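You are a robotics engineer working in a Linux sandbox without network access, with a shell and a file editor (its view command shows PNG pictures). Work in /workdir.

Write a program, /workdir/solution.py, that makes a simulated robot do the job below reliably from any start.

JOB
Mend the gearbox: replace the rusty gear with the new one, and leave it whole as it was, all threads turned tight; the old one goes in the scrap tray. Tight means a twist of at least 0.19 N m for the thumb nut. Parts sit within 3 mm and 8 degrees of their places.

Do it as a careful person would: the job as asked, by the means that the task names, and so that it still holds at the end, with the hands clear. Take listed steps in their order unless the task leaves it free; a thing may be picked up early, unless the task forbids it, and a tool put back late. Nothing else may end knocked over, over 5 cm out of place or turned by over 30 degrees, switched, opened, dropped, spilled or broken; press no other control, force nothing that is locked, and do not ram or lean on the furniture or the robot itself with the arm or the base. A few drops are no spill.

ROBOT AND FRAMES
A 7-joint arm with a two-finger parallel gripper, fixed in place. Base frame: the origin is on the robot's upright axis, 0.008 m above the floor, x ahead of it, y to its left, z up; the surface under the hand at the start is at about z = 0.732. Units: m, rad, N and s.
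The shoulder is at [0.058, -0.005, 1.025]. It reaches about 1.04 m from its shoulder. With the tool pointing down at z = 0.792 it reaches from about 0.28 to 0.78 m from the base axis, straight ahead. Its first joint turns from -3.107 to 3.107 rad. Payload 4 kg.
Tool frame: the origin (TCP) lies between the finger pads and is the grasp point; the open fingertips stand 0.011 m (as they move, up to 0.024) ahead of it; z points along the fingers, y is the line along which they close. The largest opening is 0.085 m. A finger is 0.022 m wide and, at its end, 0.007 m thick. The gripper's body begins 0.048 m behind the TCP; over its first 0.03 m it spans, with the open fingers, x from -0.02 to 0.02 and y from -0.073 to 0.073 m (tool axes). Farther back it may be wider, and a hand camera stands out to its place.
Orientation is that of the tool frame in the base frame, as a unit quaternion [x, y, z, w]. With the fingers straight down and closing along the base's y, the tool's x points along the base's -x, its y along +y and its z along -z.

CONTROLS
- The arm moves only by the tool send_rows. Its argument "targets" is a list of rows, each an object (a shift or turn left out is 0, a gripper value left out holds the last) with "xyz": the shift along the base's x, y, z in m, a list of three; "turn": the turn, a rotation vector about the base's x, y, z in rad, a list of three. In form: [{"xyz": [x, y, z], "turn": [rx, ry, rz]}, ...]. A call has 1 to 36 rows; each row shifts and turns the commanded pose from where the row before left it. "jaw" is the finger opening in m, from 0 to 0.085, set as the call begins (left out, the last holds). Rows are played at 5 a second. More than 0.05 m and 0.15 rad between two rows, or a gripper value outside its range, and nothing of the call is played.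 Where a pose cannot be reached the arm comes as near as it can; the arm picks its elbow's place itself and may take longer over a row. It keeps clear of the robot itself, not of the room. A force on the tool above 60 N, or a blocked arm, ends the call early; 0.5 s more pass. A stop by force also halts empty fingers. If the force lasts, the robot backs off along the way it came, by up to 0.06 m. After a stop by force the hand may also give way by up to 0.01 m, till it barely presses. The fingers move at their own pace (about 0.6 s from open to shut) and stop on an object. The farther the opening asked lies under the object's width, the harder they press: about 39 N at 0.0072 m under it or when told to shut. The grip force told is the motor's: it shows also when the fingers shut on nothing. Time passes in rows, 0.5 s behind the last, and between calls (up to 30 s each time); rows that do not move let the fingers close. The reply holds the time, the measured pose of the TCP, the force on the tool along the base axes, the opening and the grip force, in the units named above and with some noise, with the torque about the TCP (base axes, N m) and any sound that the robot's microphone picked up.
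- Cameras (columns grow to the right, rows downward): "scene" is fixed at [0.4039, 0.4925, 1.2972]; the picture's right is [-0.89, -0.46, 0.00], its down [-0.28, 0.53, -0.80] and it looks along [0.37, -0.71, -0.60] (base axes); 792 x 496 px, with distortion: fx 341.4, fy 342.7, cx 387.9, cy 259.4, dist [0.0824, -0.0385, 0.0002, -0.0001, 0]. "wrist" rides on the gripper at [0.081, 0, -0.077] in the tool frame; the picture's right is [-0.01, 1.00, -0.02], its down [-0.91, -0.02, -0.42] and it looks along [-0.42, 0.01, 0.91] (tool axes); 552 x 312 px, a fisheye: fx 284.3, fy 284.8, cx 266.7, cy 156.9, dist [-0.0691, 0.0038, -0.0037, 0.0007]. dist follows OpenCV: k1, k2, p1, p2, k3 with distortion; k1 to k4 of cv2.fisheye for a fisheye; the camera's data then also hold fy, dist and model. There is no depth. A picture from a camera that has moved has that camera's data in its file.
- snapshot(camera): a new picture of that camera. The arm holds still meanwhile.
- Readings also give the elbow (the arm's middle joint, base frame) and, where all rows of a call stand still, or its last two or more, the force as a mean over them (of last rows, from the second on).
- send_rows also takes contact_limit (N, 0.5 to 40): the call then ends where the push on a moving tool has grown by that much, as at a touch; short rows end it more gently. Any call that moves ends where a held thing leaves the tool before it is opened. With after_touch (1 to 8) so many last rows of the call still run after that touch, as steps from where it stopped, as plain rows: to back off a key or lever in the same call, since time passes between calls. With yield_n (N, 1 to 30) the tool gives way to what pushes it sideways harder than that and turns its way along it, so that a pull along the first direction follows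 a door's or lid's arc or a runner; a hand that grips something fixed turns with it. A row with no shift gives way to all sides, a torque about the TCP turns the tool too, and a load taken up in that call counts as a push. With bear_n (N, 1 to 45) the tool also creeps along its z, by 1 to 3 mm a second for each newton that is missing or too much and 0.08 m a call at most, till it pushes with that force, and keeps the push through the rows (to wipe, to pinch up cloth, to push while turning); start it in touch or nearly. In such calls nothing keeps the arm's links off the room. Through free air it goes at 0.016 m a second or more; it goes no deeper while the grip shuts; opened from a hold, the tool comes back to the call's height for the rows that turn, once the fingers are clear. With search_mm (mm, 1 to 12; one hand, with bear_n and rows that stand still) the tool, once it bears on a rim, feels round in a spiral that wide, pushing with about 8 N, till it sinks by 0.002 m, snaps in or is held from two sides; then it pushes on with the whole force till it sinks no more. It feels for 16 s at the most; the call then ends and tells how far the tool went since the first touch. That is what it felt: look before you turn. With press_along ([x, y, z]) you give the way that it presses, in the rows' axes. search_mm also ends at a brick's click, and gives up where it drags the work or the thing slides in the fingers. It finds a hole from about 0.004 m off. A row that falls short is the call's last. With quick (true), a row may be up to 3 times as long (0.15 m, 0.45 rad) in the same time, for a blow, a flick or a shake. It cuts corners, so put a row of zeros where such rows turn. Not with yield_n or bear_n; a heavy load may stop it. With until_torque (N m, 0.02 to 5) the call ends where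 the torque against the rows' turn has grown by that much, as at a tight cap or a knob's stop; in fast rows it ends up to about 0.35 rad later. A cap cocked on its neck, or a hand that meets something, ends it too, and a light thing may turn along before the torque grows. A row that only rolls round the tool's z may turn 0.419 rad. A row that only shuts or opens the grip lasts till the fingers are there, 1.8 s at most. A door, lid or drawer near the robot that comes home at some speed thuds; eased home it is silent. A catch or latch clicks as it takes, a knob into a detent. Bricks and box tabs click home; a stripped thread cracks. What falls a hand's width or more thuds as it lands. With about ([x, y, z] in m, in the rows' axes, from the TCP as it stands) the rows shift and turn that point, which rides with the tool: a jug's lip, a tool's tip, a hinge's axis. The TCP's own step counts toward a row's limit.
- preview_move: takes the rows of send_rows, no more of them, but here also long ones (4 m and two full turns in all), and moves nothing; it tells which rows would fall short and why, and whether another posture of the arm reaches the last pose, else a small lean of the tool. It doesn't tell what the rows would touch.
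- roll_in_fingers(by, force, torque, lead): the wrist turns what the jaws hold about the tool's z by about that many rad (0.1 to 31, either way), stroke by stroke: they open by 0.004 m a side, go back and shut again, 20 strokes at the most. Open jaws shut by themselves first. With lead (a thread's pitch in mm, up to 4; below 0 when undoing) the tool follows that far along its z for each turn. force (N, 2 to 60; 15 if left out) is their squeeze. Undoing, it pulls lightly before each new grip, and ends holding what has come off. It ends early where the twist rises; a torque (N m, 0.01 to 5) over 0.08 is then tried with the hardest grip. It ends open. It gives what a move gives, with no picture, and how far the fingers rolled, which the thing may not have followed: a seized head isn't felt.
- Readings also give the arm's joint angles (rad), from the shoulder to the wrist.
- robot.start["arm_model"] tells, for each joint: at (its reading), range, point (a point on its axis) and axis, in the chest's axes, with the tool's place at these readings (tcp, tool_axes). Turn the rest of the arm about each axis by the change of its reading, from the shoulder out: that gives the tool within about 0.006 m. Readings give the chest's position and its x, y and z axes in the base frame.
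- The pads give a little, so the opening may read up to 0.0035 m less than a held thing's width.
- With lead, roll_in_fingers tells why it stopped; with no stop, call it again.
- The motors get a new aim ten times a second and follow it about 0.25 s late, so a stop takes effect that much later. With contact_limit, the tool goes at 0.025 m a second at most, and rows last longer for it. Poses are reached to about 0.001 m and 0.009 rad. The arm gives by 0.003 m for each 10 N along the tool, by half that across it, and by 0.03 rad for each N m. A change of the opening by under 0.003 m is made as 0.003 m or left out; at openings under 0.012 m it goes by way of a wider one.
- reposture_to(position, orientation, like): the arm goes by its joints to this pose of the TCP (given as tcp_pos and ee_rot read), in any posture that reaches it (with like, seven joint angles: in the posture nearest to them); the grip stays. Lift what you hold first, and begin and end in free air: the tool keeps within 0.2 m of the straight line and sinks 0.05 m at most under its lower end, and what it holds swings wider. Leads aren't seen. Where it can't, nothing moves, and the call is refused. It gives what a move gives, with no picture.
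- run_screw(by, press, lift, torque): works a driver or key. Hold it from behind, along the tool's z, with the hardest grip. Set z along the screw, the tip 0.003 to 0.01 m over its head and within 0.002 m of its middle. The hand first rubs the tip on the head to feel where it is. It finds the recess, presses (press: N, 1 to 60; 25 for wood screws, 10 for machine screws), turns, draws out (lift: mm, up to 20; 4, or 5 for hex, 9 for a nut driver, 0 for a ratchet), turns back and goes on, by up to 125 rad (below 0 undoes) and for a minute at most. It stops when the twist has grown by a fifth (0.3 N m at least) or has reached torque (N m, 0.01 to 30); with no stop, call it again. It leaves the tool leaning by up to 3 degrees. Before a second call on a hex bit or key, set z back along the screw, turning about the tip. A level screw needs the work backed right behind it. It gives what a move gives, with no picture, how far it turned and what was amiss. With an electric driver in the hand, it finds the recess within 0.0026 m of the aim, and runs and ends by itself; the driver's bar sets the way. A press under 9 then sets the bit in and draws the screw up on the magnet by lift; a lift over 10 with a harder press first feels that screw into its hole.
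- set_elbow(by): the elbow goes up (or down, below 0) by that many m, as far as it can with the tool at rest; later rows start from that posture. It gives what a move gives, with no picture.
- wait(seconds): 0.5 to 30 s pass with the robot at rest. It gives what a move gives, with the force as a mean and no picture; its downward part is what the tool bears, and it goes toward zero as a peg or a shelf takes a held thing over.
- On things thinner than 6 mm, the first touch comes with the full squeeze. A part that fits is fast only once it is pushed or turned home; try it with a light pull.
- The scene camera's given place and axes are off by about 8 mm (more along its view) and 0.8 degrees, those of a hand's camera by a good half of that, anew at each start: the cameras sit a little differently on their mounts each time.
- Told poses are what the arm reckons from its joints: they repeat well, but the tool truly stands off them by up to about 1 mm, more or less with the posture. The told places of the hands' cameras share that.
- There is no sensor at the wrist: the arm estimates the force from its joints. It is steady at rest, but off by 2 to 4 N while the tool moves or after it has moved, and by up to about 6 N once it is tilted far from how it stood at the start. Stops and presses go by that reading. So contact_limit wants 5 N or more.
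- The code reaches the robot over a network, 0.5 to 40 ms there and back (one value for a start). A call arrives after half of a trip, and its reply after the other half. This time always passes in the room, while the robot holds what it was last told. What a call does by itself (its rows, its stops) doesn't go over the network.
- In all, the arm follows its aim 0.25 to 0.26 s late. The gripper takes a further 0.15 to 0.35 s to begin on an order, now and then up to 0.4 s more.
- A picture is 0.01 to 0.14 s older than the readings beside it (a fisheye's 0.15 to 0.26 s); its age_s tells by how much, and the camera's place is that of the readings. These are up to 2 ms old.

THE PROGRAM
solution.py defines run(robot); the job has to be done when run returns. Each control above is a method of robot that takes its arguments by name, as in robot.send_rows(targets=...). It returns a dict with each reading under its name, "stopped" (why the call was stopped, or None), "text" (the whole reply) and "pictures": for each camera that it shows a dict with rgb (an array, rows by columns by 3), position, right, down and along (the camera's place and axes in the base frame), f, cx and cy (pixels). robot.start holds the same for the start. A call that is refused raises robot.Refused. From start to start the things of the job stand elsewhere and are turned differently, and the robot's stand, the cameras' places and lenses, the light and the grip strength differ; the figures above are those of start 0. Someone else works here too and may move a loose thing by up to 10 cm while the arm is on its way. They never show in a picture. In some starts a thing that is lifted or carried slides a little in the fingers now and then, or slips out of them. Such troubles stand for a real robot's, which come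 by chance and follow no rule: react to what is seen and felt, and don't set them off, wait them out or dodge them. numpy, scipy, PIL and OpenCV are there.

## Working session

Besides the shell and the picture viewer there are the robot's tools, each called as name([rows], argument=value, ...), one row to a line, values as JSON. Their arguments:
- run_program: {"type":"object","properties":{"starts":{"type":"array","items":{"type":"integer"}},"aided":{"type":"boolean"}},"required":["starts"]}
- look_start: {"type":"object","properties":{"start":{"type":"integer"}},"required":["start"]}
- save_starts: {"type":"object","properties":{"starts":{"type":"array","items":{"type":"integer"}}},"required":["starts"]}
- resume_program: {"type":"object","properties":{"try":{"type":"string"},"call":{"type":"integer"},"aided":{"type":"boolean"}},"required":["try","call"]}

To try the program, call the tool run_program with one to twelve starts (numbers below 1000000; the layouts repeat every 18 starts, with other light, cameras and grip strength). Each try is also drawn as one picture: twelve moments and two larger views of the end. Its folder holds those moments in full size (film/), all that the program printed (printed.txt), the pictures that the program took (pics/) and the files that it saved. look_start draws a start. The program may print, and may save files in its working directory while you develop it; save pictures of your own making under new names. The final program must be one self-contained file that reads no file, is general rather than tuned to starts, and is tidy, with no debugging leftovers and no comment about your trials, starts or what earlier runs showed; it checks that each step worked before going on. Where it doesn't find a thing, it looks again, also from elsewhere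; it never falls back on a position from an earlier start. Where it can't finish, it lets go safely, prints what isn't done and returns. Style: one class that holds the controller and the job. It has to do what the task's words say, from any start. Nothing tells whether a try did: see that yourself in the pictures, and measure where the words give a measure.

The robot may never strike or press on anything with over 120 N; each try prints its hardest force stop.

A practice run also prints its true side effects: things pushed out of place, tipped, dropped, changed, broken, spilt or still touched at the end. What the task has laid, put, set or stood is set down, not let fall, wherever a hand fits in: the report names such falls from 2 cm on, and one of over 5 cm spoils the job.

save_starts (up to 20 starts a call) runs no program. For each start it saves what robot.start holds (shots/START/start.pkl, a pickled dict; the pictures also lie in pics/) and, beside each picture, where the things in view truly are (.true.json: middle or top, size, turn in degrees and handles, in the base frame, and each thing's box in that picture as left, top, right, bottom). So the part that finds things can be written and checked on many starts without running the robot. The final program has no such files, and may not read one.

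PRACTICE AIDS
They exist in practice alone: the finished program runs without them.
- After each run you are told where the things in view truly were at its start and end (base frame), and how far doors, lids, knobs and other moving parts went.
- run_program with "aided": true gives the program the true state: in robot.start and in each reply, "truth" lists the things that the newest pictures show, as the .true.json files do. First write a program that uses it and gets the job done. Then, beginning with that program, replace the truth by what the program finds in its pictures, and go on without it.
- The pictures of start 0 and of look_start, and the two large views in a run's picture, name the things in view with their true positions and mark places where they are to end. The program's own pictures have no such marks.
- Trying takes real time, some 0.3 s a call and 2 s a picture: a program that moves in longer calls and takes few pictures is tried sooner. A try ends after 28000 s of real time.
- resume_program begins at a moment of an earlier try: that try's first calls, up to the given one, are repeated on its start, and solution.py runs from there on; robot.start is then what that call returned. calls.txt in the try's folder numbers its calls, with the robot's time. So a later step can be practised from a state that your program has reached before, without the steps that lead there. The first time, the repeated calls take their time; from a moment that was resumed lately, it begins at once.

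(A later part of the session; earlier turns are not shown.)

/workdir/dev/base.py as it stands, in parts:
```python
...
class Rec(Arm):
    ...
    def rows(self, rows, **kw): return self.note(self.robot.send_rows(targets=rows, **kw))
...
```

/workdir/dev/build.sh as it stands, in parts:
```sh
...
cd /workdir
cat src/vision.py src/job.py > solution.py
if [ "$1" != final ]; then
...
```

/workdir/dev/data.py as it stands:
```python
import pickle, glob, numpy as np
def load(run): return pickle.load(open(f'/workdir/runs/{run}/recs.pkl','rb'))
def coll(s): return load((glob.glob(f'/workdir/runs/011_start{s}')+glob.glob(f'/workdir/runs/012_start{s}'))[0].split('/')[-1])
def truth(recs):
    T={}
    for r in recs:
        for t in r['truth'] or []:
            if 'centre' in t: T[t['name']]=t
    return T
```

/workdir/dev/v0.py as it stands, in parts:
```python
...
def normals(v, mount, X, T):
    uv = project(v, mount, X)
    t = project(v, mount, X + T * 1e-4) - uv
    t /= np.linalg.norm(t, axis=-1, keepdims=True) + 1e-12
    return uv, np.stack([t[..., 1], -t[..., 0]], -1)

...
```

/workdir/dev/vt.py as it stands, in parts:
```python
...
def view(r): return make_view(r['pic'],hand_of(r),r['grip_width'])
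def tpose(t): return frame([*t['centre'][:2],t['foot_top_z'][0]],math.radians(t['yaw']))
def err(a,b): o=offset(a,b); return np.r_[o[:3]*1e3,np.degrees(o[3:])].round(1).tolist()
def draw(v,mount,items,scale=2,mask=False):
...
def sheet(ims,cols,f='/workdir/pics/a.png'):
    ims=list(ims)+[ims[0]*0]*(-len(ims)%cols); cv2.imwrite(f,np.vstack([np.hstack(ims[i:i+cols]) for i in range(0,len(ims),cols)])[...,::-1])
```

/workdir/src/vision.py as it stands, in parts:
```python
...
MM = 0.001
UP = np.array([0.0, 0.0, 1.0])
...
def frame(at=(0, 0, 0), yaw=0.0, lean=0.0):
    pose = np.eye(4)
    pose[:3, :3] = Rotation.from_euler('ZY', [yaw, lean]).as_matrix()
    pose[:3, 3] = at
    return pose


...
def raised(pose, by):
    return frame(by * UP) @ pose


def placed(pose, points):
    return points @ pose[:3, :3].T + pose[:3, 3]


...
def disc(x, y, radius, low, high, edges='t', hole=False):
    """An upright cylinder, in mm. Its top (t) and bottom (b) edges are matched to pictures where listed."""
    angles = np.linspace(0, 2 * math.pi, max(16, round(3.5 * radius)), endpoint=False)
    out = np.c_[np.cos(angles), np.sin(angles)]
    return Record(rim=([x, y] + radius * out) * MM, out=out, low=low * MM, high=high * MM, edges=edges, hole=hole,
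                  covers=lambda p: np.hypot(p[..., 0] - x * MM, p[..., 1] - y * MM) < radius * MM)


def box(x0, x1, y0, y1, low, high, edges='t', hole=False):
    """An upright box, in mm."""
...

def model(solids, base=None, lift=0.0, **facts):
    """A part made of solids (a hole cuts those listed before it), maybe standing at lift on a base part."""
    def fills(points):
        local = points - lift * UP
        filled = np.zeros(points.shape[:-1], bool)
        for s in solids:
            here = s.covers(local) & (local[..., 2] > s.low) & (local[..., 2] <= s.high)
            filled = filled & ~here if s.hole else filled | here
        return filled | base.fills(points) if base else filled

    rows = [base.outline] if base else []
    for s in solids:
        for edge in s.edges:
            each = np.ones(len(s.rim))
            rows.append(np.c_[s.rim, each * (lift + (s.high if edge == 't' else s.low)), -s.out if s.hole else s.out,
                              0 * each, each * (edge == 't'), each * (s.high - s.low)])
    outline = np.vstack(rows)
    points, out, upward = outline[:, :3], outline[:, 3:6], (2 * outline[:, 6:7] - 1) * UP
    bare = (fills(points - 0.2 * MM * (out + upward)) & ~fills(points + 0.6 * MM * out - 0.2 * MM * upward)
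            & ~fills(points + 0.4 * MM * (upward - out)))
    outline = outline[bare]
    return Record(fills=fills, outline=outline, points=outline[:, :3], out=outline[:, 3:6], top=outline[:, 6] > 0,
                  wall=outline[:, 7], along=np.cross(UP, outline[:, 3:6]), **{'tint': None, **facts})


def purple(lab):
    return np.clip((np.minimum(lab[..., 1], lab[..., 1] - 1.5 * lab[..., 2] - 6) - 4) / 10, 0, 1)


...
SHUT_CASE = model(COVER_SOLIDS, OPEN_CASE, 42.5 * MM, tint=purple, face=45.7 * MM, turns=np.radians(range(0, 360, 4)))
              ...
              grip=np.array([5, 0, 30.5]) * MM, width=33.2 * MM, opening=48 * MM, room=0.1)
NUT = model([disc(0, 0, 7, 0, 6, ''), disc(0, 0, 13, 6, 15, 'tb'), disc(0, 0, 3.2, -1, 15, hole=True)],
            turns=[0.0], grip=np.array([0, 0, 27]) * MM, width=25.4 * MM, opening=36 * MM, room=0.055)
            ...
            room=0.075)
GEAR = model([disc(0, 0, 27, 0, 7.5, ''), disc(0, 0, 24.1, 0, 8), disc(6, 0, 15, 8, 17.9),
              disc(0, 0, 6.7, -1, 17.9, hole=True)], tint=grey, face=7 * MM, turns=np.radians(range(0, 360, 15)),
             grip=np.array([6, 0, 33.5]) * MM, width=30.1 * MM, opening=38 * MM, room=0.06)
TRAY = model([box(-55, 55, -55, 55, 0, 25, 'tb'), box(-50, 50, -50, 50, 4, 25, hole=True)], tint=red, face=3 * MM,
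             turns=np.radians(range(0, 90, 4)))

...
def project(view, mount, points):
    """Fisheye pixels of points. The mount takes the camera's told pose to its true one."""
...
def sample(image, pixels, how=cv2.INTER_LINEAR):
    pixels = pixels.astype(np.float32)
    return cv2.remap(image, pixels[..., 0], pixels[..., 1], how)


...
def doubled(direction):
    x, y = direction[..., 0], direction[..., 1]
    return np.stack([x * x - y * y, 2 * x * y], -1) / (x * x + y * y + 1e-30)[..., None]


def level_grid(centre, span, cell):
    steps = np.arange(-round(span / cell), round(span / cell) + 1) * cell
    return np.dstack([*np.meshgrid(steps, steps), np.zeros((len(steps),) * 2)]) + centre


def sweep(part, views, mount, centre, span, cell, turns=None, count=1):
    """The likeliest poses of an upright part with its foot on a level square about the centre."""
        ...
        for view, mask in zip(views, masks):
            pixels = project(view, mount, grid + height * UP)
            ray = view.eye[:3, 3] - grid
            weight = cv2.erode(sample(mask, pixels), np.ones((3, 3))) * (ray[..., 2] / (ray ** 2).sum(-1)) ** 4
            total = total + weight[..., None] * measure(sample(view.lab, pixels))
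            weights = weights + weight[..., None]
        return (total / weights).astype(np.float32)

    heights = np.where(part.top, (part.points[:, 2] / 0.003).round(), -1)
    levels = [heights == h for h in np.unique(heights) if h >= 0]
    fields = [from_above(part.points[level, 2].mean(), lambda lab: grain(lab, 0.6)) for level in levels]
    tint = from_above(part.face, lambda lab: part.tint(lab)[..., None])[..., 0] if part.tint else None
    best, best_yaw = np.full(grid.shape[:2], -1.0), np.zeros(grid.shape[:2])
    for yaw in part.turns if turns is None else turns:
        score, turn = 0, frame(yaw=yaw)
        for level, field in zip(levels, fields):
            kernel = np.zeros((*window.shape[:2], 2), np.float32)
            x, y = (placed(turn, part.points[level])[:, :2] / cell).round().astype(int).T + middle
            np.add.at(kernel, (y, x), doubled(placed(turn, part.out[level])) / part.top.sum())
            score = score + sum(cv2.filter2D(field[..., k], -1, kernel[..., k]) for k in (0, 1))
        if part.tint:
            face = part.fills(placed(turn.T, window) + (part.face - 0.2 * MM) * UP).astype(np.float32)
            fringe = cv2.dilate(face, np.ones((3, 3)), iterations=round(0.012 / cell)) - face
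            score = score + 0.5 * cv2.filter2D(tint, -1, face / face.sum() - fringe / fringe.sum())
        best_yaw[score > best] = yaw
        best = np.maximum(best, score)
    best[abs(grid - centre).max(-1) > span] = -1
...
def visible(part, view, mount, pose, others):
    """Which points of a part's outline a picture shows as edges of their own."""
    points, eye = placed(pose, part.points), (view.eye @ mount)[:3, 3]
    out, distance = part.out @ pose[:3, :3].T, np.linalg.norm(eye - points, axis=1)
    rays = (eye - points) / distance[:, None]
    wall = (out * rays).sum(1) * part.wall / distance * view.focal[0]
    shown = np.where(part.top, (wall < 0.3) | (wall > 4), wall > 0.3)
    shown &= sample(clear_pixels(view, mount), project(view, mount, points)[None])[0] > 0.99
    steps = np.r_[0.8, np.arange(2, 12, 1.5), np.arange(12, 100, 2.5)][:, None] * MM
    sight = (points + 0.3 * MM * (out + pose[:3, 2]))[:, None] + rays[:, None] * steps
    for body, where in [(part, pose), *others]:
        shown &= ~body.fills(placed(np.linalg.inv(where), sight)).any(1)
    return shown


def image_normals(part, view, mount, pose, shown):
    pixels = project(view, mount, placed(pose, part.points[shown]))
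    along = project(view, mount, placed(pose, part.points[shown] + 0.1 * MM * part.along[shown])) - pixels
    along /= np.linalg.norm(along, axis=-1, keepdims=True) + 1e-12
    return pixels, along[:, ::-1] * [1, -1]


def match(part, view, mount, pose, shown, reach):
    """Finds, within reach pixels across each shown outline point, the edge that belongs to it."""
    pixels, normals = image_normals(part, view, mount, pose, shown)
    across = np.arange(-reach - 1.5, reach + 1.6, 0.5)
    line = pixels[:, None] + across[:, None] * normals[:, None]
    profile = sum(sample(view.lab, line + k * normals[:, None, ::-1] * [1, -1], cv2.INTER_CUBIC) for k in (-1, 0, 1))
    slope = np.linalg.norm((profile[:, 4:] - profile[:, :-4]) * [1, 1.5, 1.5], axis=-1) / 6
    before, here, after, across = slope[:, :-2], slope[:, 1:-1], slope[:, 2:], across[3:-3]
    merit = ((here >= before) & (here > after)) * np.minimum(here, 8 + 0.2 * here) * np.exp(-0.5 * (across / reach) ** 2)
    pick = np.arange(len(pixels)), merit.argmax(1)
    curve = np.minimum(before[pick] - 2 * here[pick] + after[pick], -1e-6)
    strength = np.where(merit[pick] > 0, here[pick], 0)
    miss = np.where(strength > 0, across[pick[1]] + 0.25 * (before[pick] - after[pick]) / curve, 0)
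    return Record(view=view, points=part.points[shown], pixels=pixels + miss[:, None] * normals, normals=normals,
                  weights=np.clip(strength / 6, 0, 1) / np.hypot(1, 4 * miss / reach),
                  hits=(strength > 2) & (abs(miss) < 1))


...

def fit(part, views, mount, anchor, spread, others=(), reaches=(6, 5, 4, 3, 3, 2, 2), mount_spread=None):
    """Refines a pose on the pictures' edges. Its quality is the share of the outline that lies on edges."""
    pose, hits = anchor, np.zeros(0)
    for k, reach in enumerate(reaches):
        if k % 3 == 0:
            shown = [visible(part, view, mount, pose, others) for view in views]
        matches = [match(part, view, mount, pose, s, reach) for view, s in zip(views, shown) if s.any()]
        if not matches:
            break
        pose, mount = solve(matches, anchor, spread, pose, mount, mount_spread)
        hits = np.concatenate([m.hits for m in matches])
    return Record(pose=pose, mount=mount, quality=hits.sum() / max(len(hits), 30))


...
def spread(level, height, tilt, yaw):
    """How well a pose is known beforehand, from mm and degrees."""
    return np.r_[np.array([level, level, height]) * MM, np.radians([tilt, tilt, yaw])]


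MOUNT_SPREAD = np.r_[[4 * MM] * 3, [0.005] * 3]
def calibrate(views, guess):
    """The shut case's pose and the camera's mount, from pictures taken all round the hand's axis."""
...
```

View /workdir/pics/a.png

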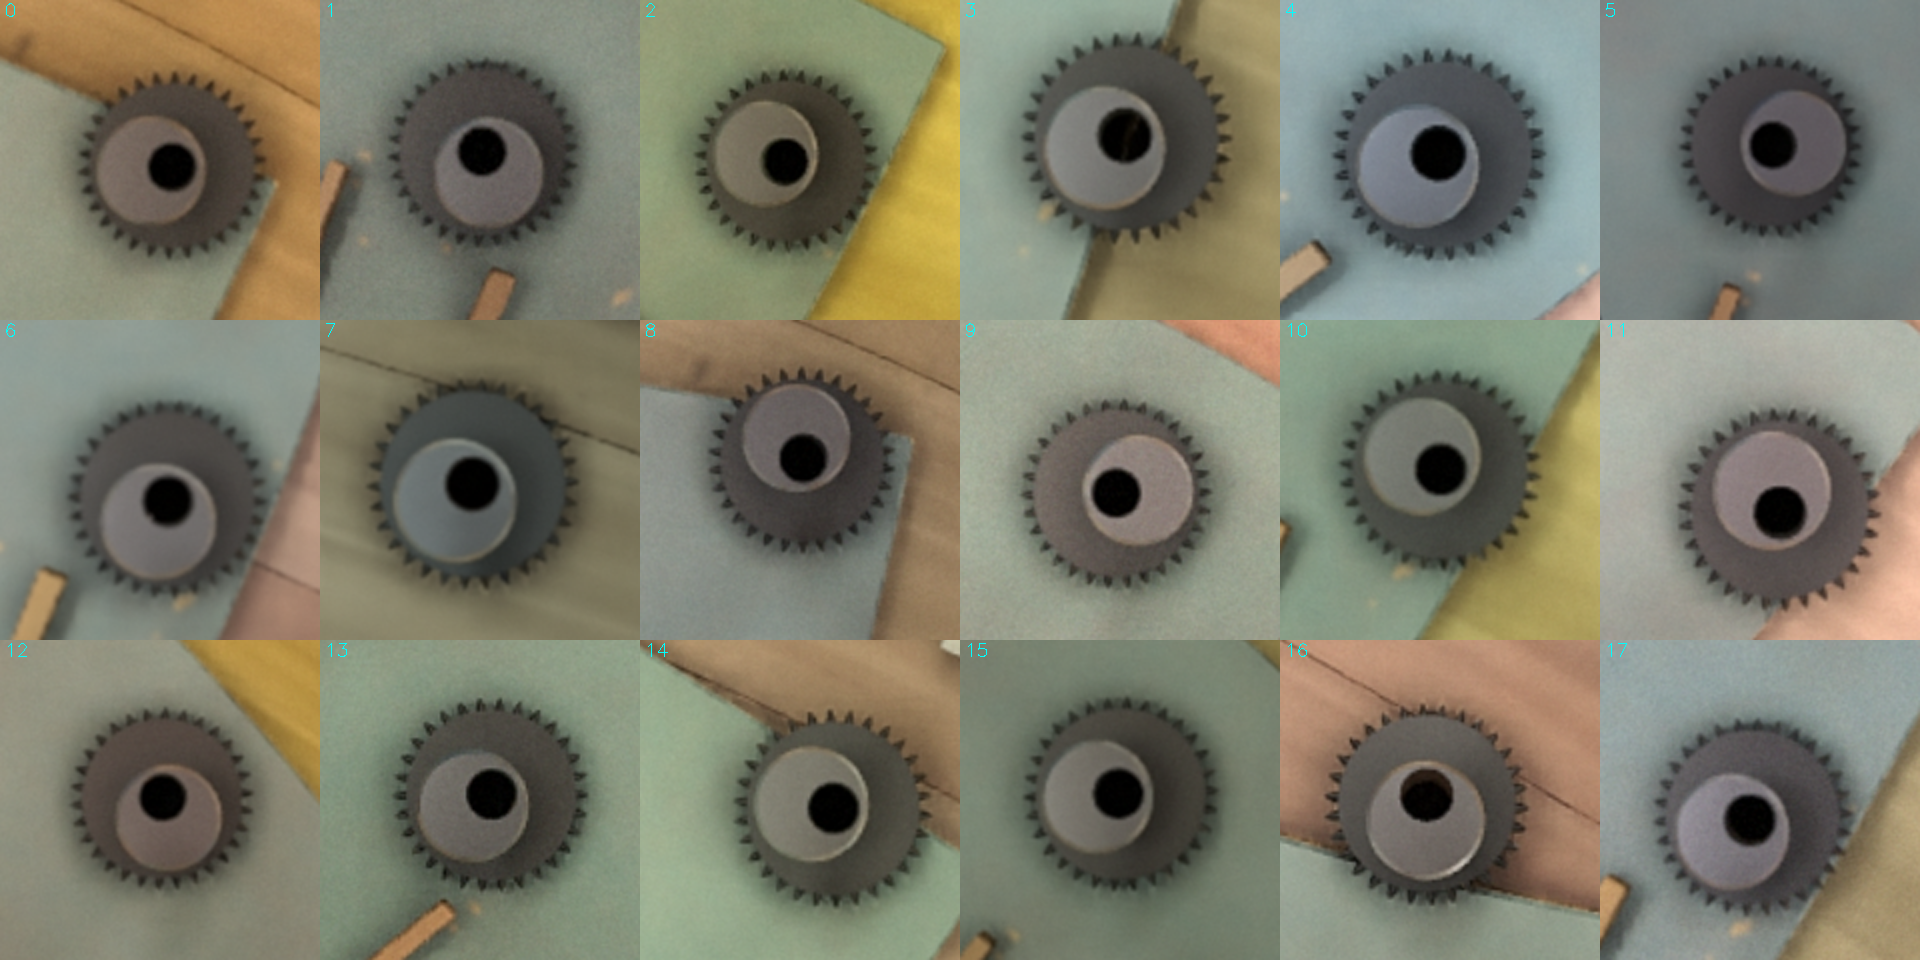

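```bash
cd /workdir && cat > dev/t4.py <<'E'
from vt import *
ims=[]
for s in (0,3,5,14,16,17):
    R=load(f'015_start{s}'); r=R[10]; v=view(r); M=r['mount']; t=truth(R)['scrap tray']
    P=tpose(t)
    # top view rectified at rim height
    g=placed(P,level_grid(np.array([0,0,.025]),.075,.00025))
    im=(sample(v.rgb,project(v,M,g),cv2.INTER_CUBIC).clip(0,1)*255).astype(np.uint8)
    for d in (50,55):
        for sg in (-1,1):
            c=300+sg*d*4
            cv2.line(im,(c,280),(c,320),(0,255,255)); cv2.line(im,(280,c),(320,c),(0,255,255))
    ims.append(im)
sheet(ims,3)
E
python3 dev/t4.py
```

```text
(no output)
```

View /workdir/pics/a.png

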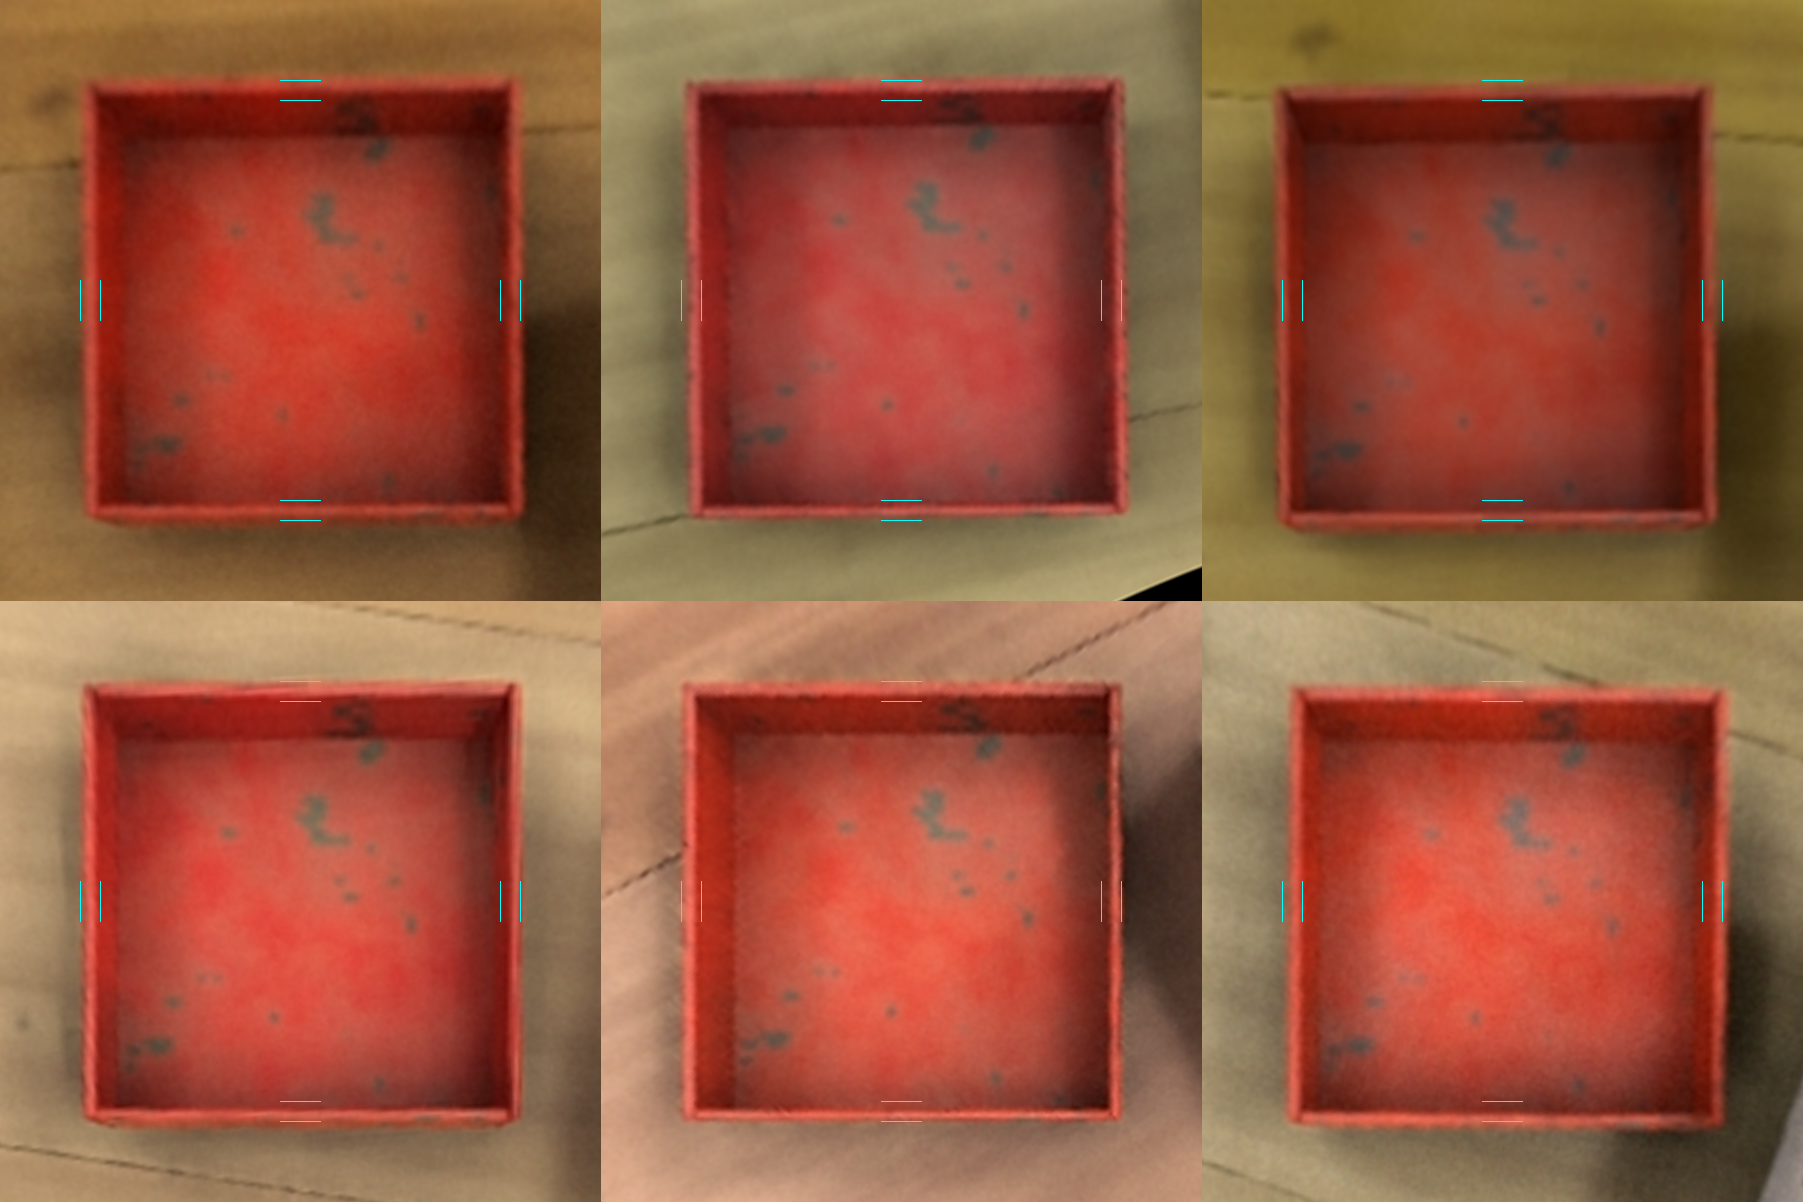

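```bash
cd /workdir && cp src/vision.py src/vision_v1.py.bak && cp src/job.py src/job_v1.py.bak && python3 - <<'E'
import re
s=open('src/vision.py').read()
s=s.replace('''    """An upright cylinder, in mm. Its top (t) and bottom (b) edges are matched to pictures where listed."""''',
'''    """An upright cylinder, in mm, with its edges: top (t), bottom (b), or a top that is one only from afar (f)."""''')
s=s.replace('''def model(solids, base=None, lift=0.0, **facts):
    """A part made of solids (a hole cuts those listed before it), maybe standing at lift on a base part."""''',
'''def teeth(count, radius, high):
    """A gear's teeth, in mm, which show as dark radial lines (l)."""
    angles = (np.arange(count) + 0.5) * 2 * math.pi / count
    radial = np.c_[np.cos(angles), np.sin(angles)]
    return Record(rim=radius * radial * MM, out=radial[:, ::-1] * [-1, 1], low=high * MM, high=high * MM, edges='l',
                  hole=False, covers=lambda p: False)


def model(solids, base=None, lift=0.0, **facts):
    """A part made of solids (a hole cuts those listed before it), maybe standing at lift on a base part."""''')
old=s[s.index("    rows = [base.outline] if base else []"):s.index("def purple")]
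new='''    rows = [base.outline] if base else []
    for s in solids:
        for edge in s.edges:
            each = np.ones(len(s.rim))
            rows.append(np.c_[s.rim, each * (lift + (s.low if edge == 'b' else s.high)), -s.out if s.hole else s.out,
                              0 * each, each * ord(edge), each * (s.high - s.low)])
    outline = np.vstack(rows)
    points, out, upward = outline[:, :3], outline[:, 3:6], np.where(outline[:, 6:7] == ord('b'), -UP, UP)
    bare = (fills(points - 0.2 * MM * (out + upward)) & ~fills(points + 0.6 * MM * out - 0.2 * MM * upward)
            & ~fills(points + 0.4 * MM * (upward - out)))
    outline = outline[bare | (outline[:, 6] == ord('l'))]
    return Record(fills=fills, outline=outline, points=outline[:, :3], out=outline[:, 3:6], wall=outline[:, 7],
                  along=np.cross(UP, outline[:, 3:6]), top=outline[:, 6] != ord('b'), line=outline[:, 6] == ord('l'),
                  rough=outline[:, 6] == ord('f'), **{'tint': None, **facts})


'''
s=s.replace(old,new)
s=s.replace("GEAR = model([disc(0, 0, 27, 0, 7.5, ''), disc(0, 0, 24.1, 0, 8), disc(6, 0, 15, 8, 17.9),",
 "GEAR = model([disc(0, 0, 25.5, 0, 7, 'f'), disc(0, 0, 24, 0, 8, ''), teeth(30, 25.3, 7.2), disc(6, 0, 15, 8, 17.9),")
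s=s.replace("TRAY = model([box(-55, 55, -55, 55, 0, 25, 'tb'), box(-50, 50, -50, 50, 4, 25, hole=True)], tint=red, face=3 * MM,\n             turns",
 "TRAY = model([box(-54.8, 54.8, -54.8, 54.8, 0, 25, 'tb'), box(-52, 52, -52, 52, 3, 25, '', hole=True)], tint=red,\n             face=3 * MM, turns")
s=s.replace("heights = np.where(part.top, (part.points[:, 2] / 0.003).round(), -1)","heights = np.where(part.top & ~part.line, (part.points[:, 2] / 0.003).round(), -1)")
s=s.replace("doubled(placed(turn, part.out[level])) / part.top.sum())","doubled(placed(turn, part.out[level])) / (heights >= 0).sum())")
s=s.replace("shown = np.where(part.top, (wall < 0.3) | (wall > 4), wall > 0.3)","shown = np.where(part.top, (wall < 0.3) | (wall > 4), wall > 0.3) & ~part.rough")
old=s[s.index("    across = np.arange(-reach - 1.5"):s.index("    merit = ")]
new='''    across = np.arange(-reach - 2.5, reach + 2.6, 0.5)
    line = pixels[:, None] + across[:, None] * normals[:, None]
    profile = sum(sample(view.lab, line + k * normals[:, None, ::-1] * [1, -1], cv2.INTER_CUBIC) for k in (-1, 0, 1))
    slope = np.linalg.norm((profile[:, 6:-2] - profile[:, 2:-6]) * [1, 1.5, 1.5], axis=-1) / 6
    trough = np.maximum(profile[:, 8:, 0] + profile[:, :-8, 0] - 2 * profile[:, 4:-4, 0], 0) / 8
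    signal = np.where(part.line[shown, None], trough, slope)
    before, here, after, across = signal[:, :-2], signal[:, 1:-1], signal[:, 2:], across[5:-5]
'''
s=s.replace(old,new)
s=s.replace('''            shown = [visible(part, view, mount, pose, others) for view in views]
''','''            shown = [visible(part, view, mount, pose, others) & ~(part.line & (reach > 3)) for view in views]
''')
s=s.replace("reaches=(6, 5, 4, 3, 3, 2, 2)","reaches=(6, 5, 4, 3, 3, 3, 2, 2)")
open('src/vision.py','w').write(s)
E
cat > dev/t5.py <<'E'
from vt import *
import pickle
cal=pickle.load(open('dev/cal.pkl','rb'))
ims=[]
for s in range(18):
    R=coll(s); T=truth(R); g=T['gear']; M=cal[s][1]; Tz=cal[s][0][2,3]
    vs=[view(r) for r in R if r['tag']=='gear']
    P=frame([*g['centre'][:2],g['centre'][2]-.009],math.radians(g['yaw']))
    G=sweep(GEAR,vs[:1],M,np.r_[P[:2,3]+[.02,.01],Tz+.006],.1,.001,count=1)[0]
    f1=fit(GEAR,vs[:1],M,G,spread(3,4,5,10))
    f2=fit(GEAR,vs[:2],M,f1.pose,spread(3,4,5,10))
    f3=fit(GEAR,vs[1:2],M,f1.pose,spread(3,4,5,10))
    print(s,round(f1.quality,2),err(P,f1.pose),round(f2.quality,2),err(P,f2.pose),round(f3.quality,2),err(P,f3.pose))
    v=vs[1]; p=project(v,M,np.array(g['centre'])[None])[0].round().astype(int)
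    im=np.pad(draw(v,M,[(GEAR,f2.pose)],2),((200,200),(200,200),(0,0)))[2*p[1]+40:2*p[1]+360,2*p[0]+40:2*p[0]+360]
    ims.append(im)
sheet(ims,6)
E
python3 dev/t5.py
```

```text
0 0.98 [-0.5, -0.2, 0.5, 0.4, -1.2, 0.5] 0.97 [-0.5, -0.3, -0.3, -0.5, -1.3, 0.5] 0.98 [-0.5, -0.4, -0.8, -0.9, -1.4, 0.5]
1 0.72 [-0.5, 2.3, -2.6, 2.2, -0.4, -1.9] 0.52 [2.7, 1.4, -3.7, 3.8, -7.0, 4.7] 0.8 [1.1, 0.3, -1.7, -0.3, -1.1, -0.1]
2 0.63 [0.5, -3.1, -2.2, -6.8, -0.1, 7.6] 0.94 [0.7, -0.6, -2.0, -2.6, -1.6, -0.4] 0.85 [0.8, 0.2, -2.3, -0.4, -1.6, 0.4]
3 0.95 [-0.7, 0.3, -1.5, 2.7, -0.5, 11.4] 0.9 [-0.6, 0.5, -1.8, 1.4, -1.3, -0.2] 0.84 [-0.7, 0.7, -1.3, 2.2, -1.1, -0.2]
4 1.0 [0.8, -0.4, -5.2, -1.3, -0.5, -0.2] 0.7 [1.3, 2.6, -2.0, 8.3, -2.9, 4.6] 0.89 [0.5, -0.3, -4.3, -2.5, -0.3, 1.1]
5 1.0 [-1.1, 1.0, -2.6, -0.4, 1.5, -0.3] 0.96 [-1.4, 1.1, -0.6, 1.1, 2.1, -0.3] 0.93 [-1.6, 0.9, -0.3, 1.0, 2.7, -0.3]
6 0.71 [0.2, 3.6, -0.3, 3.0, -1.0, -19.0] 0.95 [-0.3, 0.5, 0.1, 0.2, -0.3, -0.8] 0.71 [0.7, 3.4, 0.2, 4.7, -1.5, -18.8]
7 1.0 [-0.5, -0.8, 2.0, -0.2, -0.6, 0.2] 0.78 [-0.2, -1.6, 0.7, -2.3, 0.5, 1.2] 0.85 [0.6, -0.5, 0.5, 1.2, -1.5, 0.0]
8 1.0 [-0.1, 0.1, -1.3, 1.8, 0.4, 0.0] 0.96 [-0.2, 0.4, -0.2, 2.2, -0.6, 0.1] 0.97 [-0.5, 0.5, -0.2, 2.7, 0.4, 0.2]
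9 0.99 [-0.6, -0.0, -0.7, -0.3, 1.1, -0.4] 0.92 [-1.3, -0.1, 0.1, -0.2, 2.8, -0.6] 0.88 [-1.7, 0.1, 0.3, 1.0, 4.1, -0.4]
10 0.68 [-0.1, 3.6, -0.8, 6.0, 4.6, -18.0] 0.84 [0.4, 0.8, -1.0, 3.0, 1.5, -0.1] 0.88 [0.8, 0.9, -0.8, 3.2, 0.1, 0.2]
11 0.82 [-1.1, 0.6, 1.2, -9.7, -1.5, -24.1] 0.97 [-0.7, 1.3, -0.3, 0.6, -3.6, -0.4] 0.93 [-0.7, 1.0, -0.9, -0.5, -4.1, -0.2]
12 1.0 [-0.3, -0.9, -0.5, -1.9, -0.6, 0.0] 0.97 [-0.5, -0.9, 0.3, -2.4, 0.5, 0.0] 0.93 [-0.7, -0.7, 0.1, -2.1, 1.5, 0.1]
13 0.99 [0.2, -0.6, -2.8, -1.1, -1.2, 0.8] 0.61 [0.8, 2.0, -1.0, 5.8, -2.9, 4.6] 0.71 [0.3, -1.5, -1.3, -5.9, -0.9, 4.5]
14 1.0 [-0.1, 0.0, -2.3, 0.1, -1.0, 0.2] 0.95 [-0.1, 0.5, -0.8, 1.2, -1.3, 0.8] 0.93 [-0.2, 0.4, -0.8, 0.9, -1.0, 1.3]
15 0.72 [2.1, -1.5, -3.9, -0.8, 0.3, 10.8] 0.75 [1.2, 0.2, -2.9, 2.1, 3.4, 1.8] 0.67 [1.3, -1.5, -3.5, -2.2, 3.5, 8.8]
16 0.8 [-2.5, 0.6, -0.6, 2.6, 1.7, 5.0] 0.82 [1.0, 0.4, -0.1, 0.2, -9.8, 0.5] 0.81 [-0.4, 0.4, 0.1, -0.2, -5.1, -0.7]
17 0.97 [5.6, 2.3, 6.6, -0.9, -3.7, 0.4] 0.73 [5.5, 2.3, 7.2, -1.0, -6.1, 0.7] 0.83 [5.0, 2.1, 8.9, -1.2, -7.3, 0.3]
```

View /workdir/pics/a.png

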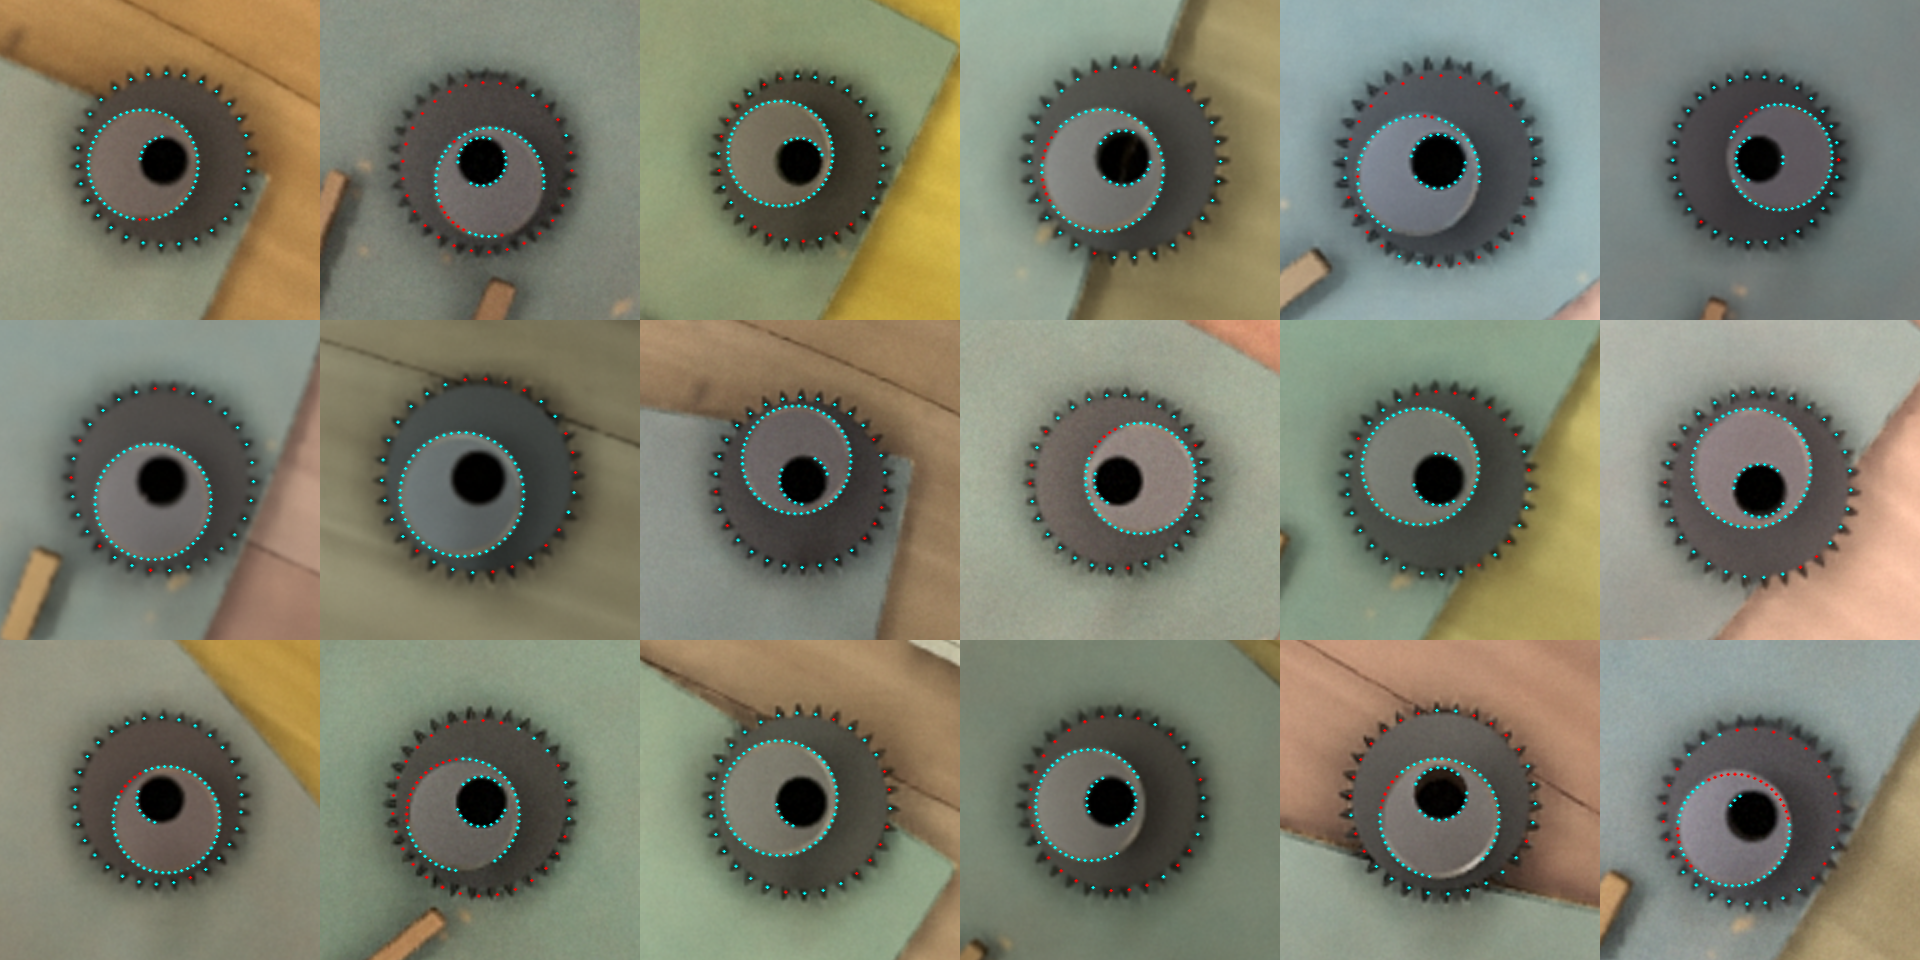

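```bash
cd /workdir && python3 - <<'E'
s=open('src/vision.py').read()
s=s.replace('''    """An upright cylinder, in mm, with its edges: top (t), bottom (b), or a top that is one only from afar (f)."""''',
'''    """An upright cylinder, in mm. Its edges: bottom (b), top (t), top with dark beyond (d), top from afar (f)."""''')
s=s.replace("rough=outline[:, 6] == ord('f'), **","rough=outline[:, 6] == ord('f'), dark=outline[:, 6] == ord('d'), **")
s=s.replace("disc(6, 0, 15, 8, 17.9),\n              disc(0, 0, 6.7, -1, 17.9, hole=True)]","disc(6, 0, 15, 8, 17.9, 'd'),\n              disc(0, 0, 6.7, -1, 17.9, 'd', hole=True)]")
s=s.replace("disc(0, 0, 3.2, -1, 15, hole=True)]","disc(0, 0, 3.2, -1, 15, 'd', hole=True)]")
s=s.replace("(wall < 0.3) | (wall > 4), wall > 0.3) & ~part.rough","(wall < 0.3) | (wall > 4) | part.dark, wall > 0.3) & ~part.rough")
s=s.replace('''    slope = np.linalg.norm((profile[:, 6:-2] - profile[:, 2:-6]) * [1, 1.5, 1.5], axis=-1) / 6
''','''    change = (profile[:, 6:-2] - profile[:, 2:-6]) * [1, 1.5, 1.5] / 6
    slope = np.linalg.norm(change, axis=-1) * ~(part.dark[shown, None] & (change[..., 0] > 0))
''')
s=s.replace("return pixels, along[:, ::-1] * [1, -1]","return pixels, along[:, ::-1] * [-1, 1]")
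open('src/vision.py','w').write(s)
E
python3 dev/t5.py
```

```text
0 0.98 [-0.5, -0.2, -0.0, 0.1, -1.0, 0.5] 0.98 [-0.5, -0.3, -0.7, -0.5, -1.2, 0.5] 0.98 [-0.5, -0.3, -1.1, -0.7, -1.2, 0.5]
1 1.0 [-0.8, 1.1, -2.4, -1.2, 1.0, -0.4] 0.52 [0.9, -2.2, -3.2, -8.0, -0.5, 6.0] 0.86 [0.6, 0.1, -1.8, -0.7, 0.7, 0.1]
2 0.98 [0.7, -0.4, -2.4, 0.0, -1.8, -0.2] 0.93 [0.9, -0.3, -2.5, -1.3, -2.1, -0.4] 0.89 [1.6, 0.6, -2.9, 0.6, -4.4, -0.2]
3 1.0 [-0.7, -0.2, -3.3, -1.4, -0.8, -0.4] 0.94 [-0.5, 0.1, -2.5, -0.2, -1.4, 0.0] 0.89 [-0.7, -0.2, -1.8, -0.5, -1.0, 0.6]
4 1.0 [0.8, -0.4, -5.1, -1.0, -0.4, -0.2] 0.85 [0.8, 0.3, -2.9, 0.4, -1.0, 0.6] 0.94 [0.5, 0.0, -2.5, -0.6, -0.2, 1.1]
5 1.0 [-1.0, 1.1, -2.4, 0.0, 0.7, -0.3] 0.97 [-1.3, 1.0, -0.5, 1.0, 1.3, -0.4] 0.94 [-1.5, 0.9, -0.3, 0.8, 2.1, -0.4]
6 0.96 [-0.4, 0.6, -1.0, -0.9, -0.4, -0.8] 0.91 [-0.3, 0.4, -0.5, -0.5, -0.2, -0.8] 0.93 [-0.0, -0.1, -0.3, -1.7, -1.0, -0.8]
7 0.98 [-0.5, -0.9, 1.5, -0.5, -0.5, 0.2] 0.85 [-0.4, -0.9, 0.5, -0.4, 1.3, 0.1] 0.89 [0.6, -1.0, 0.1, -0.5, -1.5, 0.5]
8 1.0 [-0.0, 0.1, -1.0, 1.2, 0.0, 0.0] 0.97 [-0.1, 0.4, -0.4, 2.0, -0.8, -0.0] 0.98 [-0.4, 0.5, -0.3, 2.6, 0.1, 0.1]
9 0.99 [-0.6, 0.0, -1.0, -0.1, 0.8, -0.4] 0.93 [-1.1, -0.1, -0.2, 0.1, 2.0, -0.2] 0.9 [-1.5, -0.4, -0.1, -0.7, 3.4, -0.3]
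10 0.75 [0.6, 1.0, -2.5, 1.0, 0.7, -10.0] 0.97 [1.1, 0.5, -1.2, 1.9, -1.1, 0.3] 0.95 [1.3, 0.7, -1.1, 2.5, -1.6, 0.3]
11 1.0 [-0.9, 1.5, -1.1, 1.0, -1.1, -0.3] 0.94 [-0.7, 1.5, -0.4, 1.2, -3.4, -0.3] 0.92 [-0.9, 1.8, -1.0, 2.4, -3.5, -0.2]
12 1.0 [-0.4, -0.9, -1.0, -1.6, -0.3, 0.0] 0.96 [-0.5, -0.9, -0.1, -2.1, 0.6, 0.1] 0.95 [-0.6, -0.6, -0.2, -1.5, 1.1, 0.3]
13 0.99 [0.2, -0.6, -2.9, -1.0, -1.1, 0.8] 0.84 [0.2, -0.2, -0.7, -1.5, -1.0, 1.5] 0.75 [0.5, -2.3, -2.4, -9.1, -1.4, 5.7]
14 1.0 [-0.1, -0.0, -2.7, -0.2, -1.0, 0.1] 0.94 [-0.1, 0.5, -1.1, 1.1, -1.2, 0.5] 0.92 [-0.1, 0.5, -1.2, 1.0, -1.1, 1.1]
15 1.0 [2.3, -0.4, -3.2, -0.1, -1.1, 0.8] 0.94 [2.1, -0.2, -3.0, 0.1, 0.1, 0.9] 0.84 [2.1, 0.1, -3.1, 1.2, 0.2, 1.5]
16 0.96 [1.1, -0.2, -0.5, -1.2, -9.8, 0.1] 0.86 [1.8, 0.0, 0.3, -1.1, -12.5, 0.4] 0.83 [1.6, 0.0, 0.4, -1.2, -11.9, 1.0]
17 0.97 [5.5, 2.3, 5.8, -0.7, -3.1, 0.4] 0.72 [5.5, 2.4, 6.7, -0.4, -5.8, 0.7] 0.9 [4.1, 2.0, 9.3, -1.1, -3.7, 1.4]
```

```bash
cd /workdir && cat > dev/mk_cal.py <<'E'
from vt import *
import pickle
out={}
for s in range(18):
    R=coll(s); T=truth(R); c=T['gear case']; vs=[view(r) for r in R if r['tag']=='cal']
    f=calibrate(vs[:4],tpose(c)); e=c['foot_top_z'][0]-f.pose[2,3]
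    M=np.linalg.inv(vs[0].eye)@raised(vs[0].eye@f.mount,e)
    f=fit(SHUT_CASE,vs,M,raised(f.pose,e),spread(5,.01,.01,2),mount_spread=MOUNT_SPREAD)
    out[s]=(f.pose,f.mount); print(s,round(f.quality,2),err(tpose(c),f.pose),err(np.eye(4),f.mount),flush=True)
pickle.dump(out,open('dev/cal.pkl','wb'))
E
time python3 dev/mk_cal.py; cat > dev/t6.py <<'E'
from vt import *
import pickle, vision
cal=pickle.load(open('dev/cal.pkl','rb'))
D=[]
for s in range(18):
    if s==16: continue
    R=coll(s); g=truth(R)['gear']; M=cal[s][1]
    vs=[view(r) for r in R if r['tag']=='gear'][:2]
    D.append((vs,M,frame([*g['centre'][:2],g['centre'][2]-.009],math.radians(g['yaw']))))
# residuals along the outward normal, per feature, with true height and upright
for k in (0,1):
    res=[]
    for vs,M,P in D:
        v=vs[k]; f=fit(GEAR,[v],M,P,spread(3,.01,.01,5))
        sh=visible(GEAR,v,M,f.pose,()); m=match(GEAR,v,M,f.pose,sh,2)
        px,n=image_normals(GEAR,v,M,f.pose,sh); miss=((m.pixels-px)*n).sum(1)
        sc=np.linalg.norm((project(v,M,placed(f.pose,GEAR.points[sh]+1e-3*GEAR.out[sh]))-px),axis=1)
        r=np.hypot(*GEAR.points[sh][:,:2].T); bore=GEAR.dark[sh]&(r<.007); ecc=GEAR.dark[sh]&~bore
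        res.append([np.median((miss/sc)[ecc]),np.median((miss/sc)[bore]),f.quality])
    print(k,np.round(np.mean(res,0),2),np.round(np.std(res,0),2))
E
python3 dev/t6.py
```

```text
0 0.79 [0.4, -0.5, 0.0, -0.0, -0.0, -0.6] [-2.5, -3.0, -2.3, -0.4, -0.1, 0.1]
1 0.81 [0.1, 0.3, -0.0, 0.0, -0.0, -0.5] [-0.7, 2.8, -2.2, -0.1, 0.3, 0.1]
2 0.83 [-0.1, 0.5, -0.0, 0.0, 0.0, -0.1] [2.9, 0.9, -4.8, 0.3, 0.4, 0.2]
3 0.73 [1.1, 0.1, 0.0, -0.0, -0.0, -0.7] [-1.0, 6.0, 5.5, 0.1, 0.1, 0.0]
4 0.83 [-0.5, -0.0, 0.0, -0.0, 0.0, -0.4] [1.5, 1.1, 0.8, -0.3, -0.4, -0.2]
5 0.8 [-1.1, 1.2, 0.0, 0.0, 0.0, 0.2] [-4.0, 1.9, 1.1, -0.6, -0.1, -0.1]
6 0.76 [0.0, -0.7, -0.0, 0.0, 0.0, -0.2] [-1.8, -4.6, -2.6, 0.3, 0.0, 0.0]
7 0.78 [0.2, 1.2, 0.0, 0.0, -0.0, -0.3] [1.2, -0.9, 3.4, 0.2, -0.0, 0.1]
8 0.81 [-0.4, 0.2, -0.0, 0.0, 0.0, -0.0] [0.2, 5.9, 3.9, -0.2, -0.1, -0.0]
9 0.82 [-0.4, 0.6, 0.0, 0.0, -0.0, -0.6] [1.3, -2.4, 3.2, 0.5, -0.1, -0.1]
10 0.8 [-0.4, -0.5, 0.0, -0.0, 0.0, 0.1] [0.4, 2.6, 0.3, -0.1, -0.3, 0.1]
11 0.79 [-0.2, -1.4, 0.0, -0.0, 0.0, 0.0] [-5.3, -4.9, 2.1, 0.4, -0.0, -0.1]
12 0.81 [-0.1, -0.6, -0.0, -0.0, 0.0, -0.5] [-0.9, -0.2, 1.1, -0.3, -0.0, -0.1]
13 0.76 [-0.2, 0.2, -0.0, -0.0, 0.0, 0.6] [-4.2, 3.7, -2.8, 0.4, 0.4, 0.1]
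14 0.82 [-0.0, 0.1, -0.0, 0.0, -0.0, -0.1] [-8.0, -2.4, -6.5, -0.2, -0.1, -0.1]
15 0.78 [-0.6, -0.3, -0.0, -0.0, 0.0, 0.6] [-1.3, 0.8, -4.2, -0.3, -0.2, 0.1]
16 0.8 [0.1, 0.6, 0.0, 0.0, 0.0, -0.1] [3.6, -1.1, 5.2, -0.2, -0.0, -0.1]
17 0.8 [0.9, -1.5, 0.0, -0.0, -0.0, 0.5] [3.4, -2.4, 11.0, 0.4, 0.2, -0.1]
0 [-0.03  0.38  0.98] [0.09 0.1  0.02]
1 [-0.05  0.2   0.88] [0.05 0.08 0.07]
real	1m40.624s
user	1m49.169s
sys	0m0.112s
```

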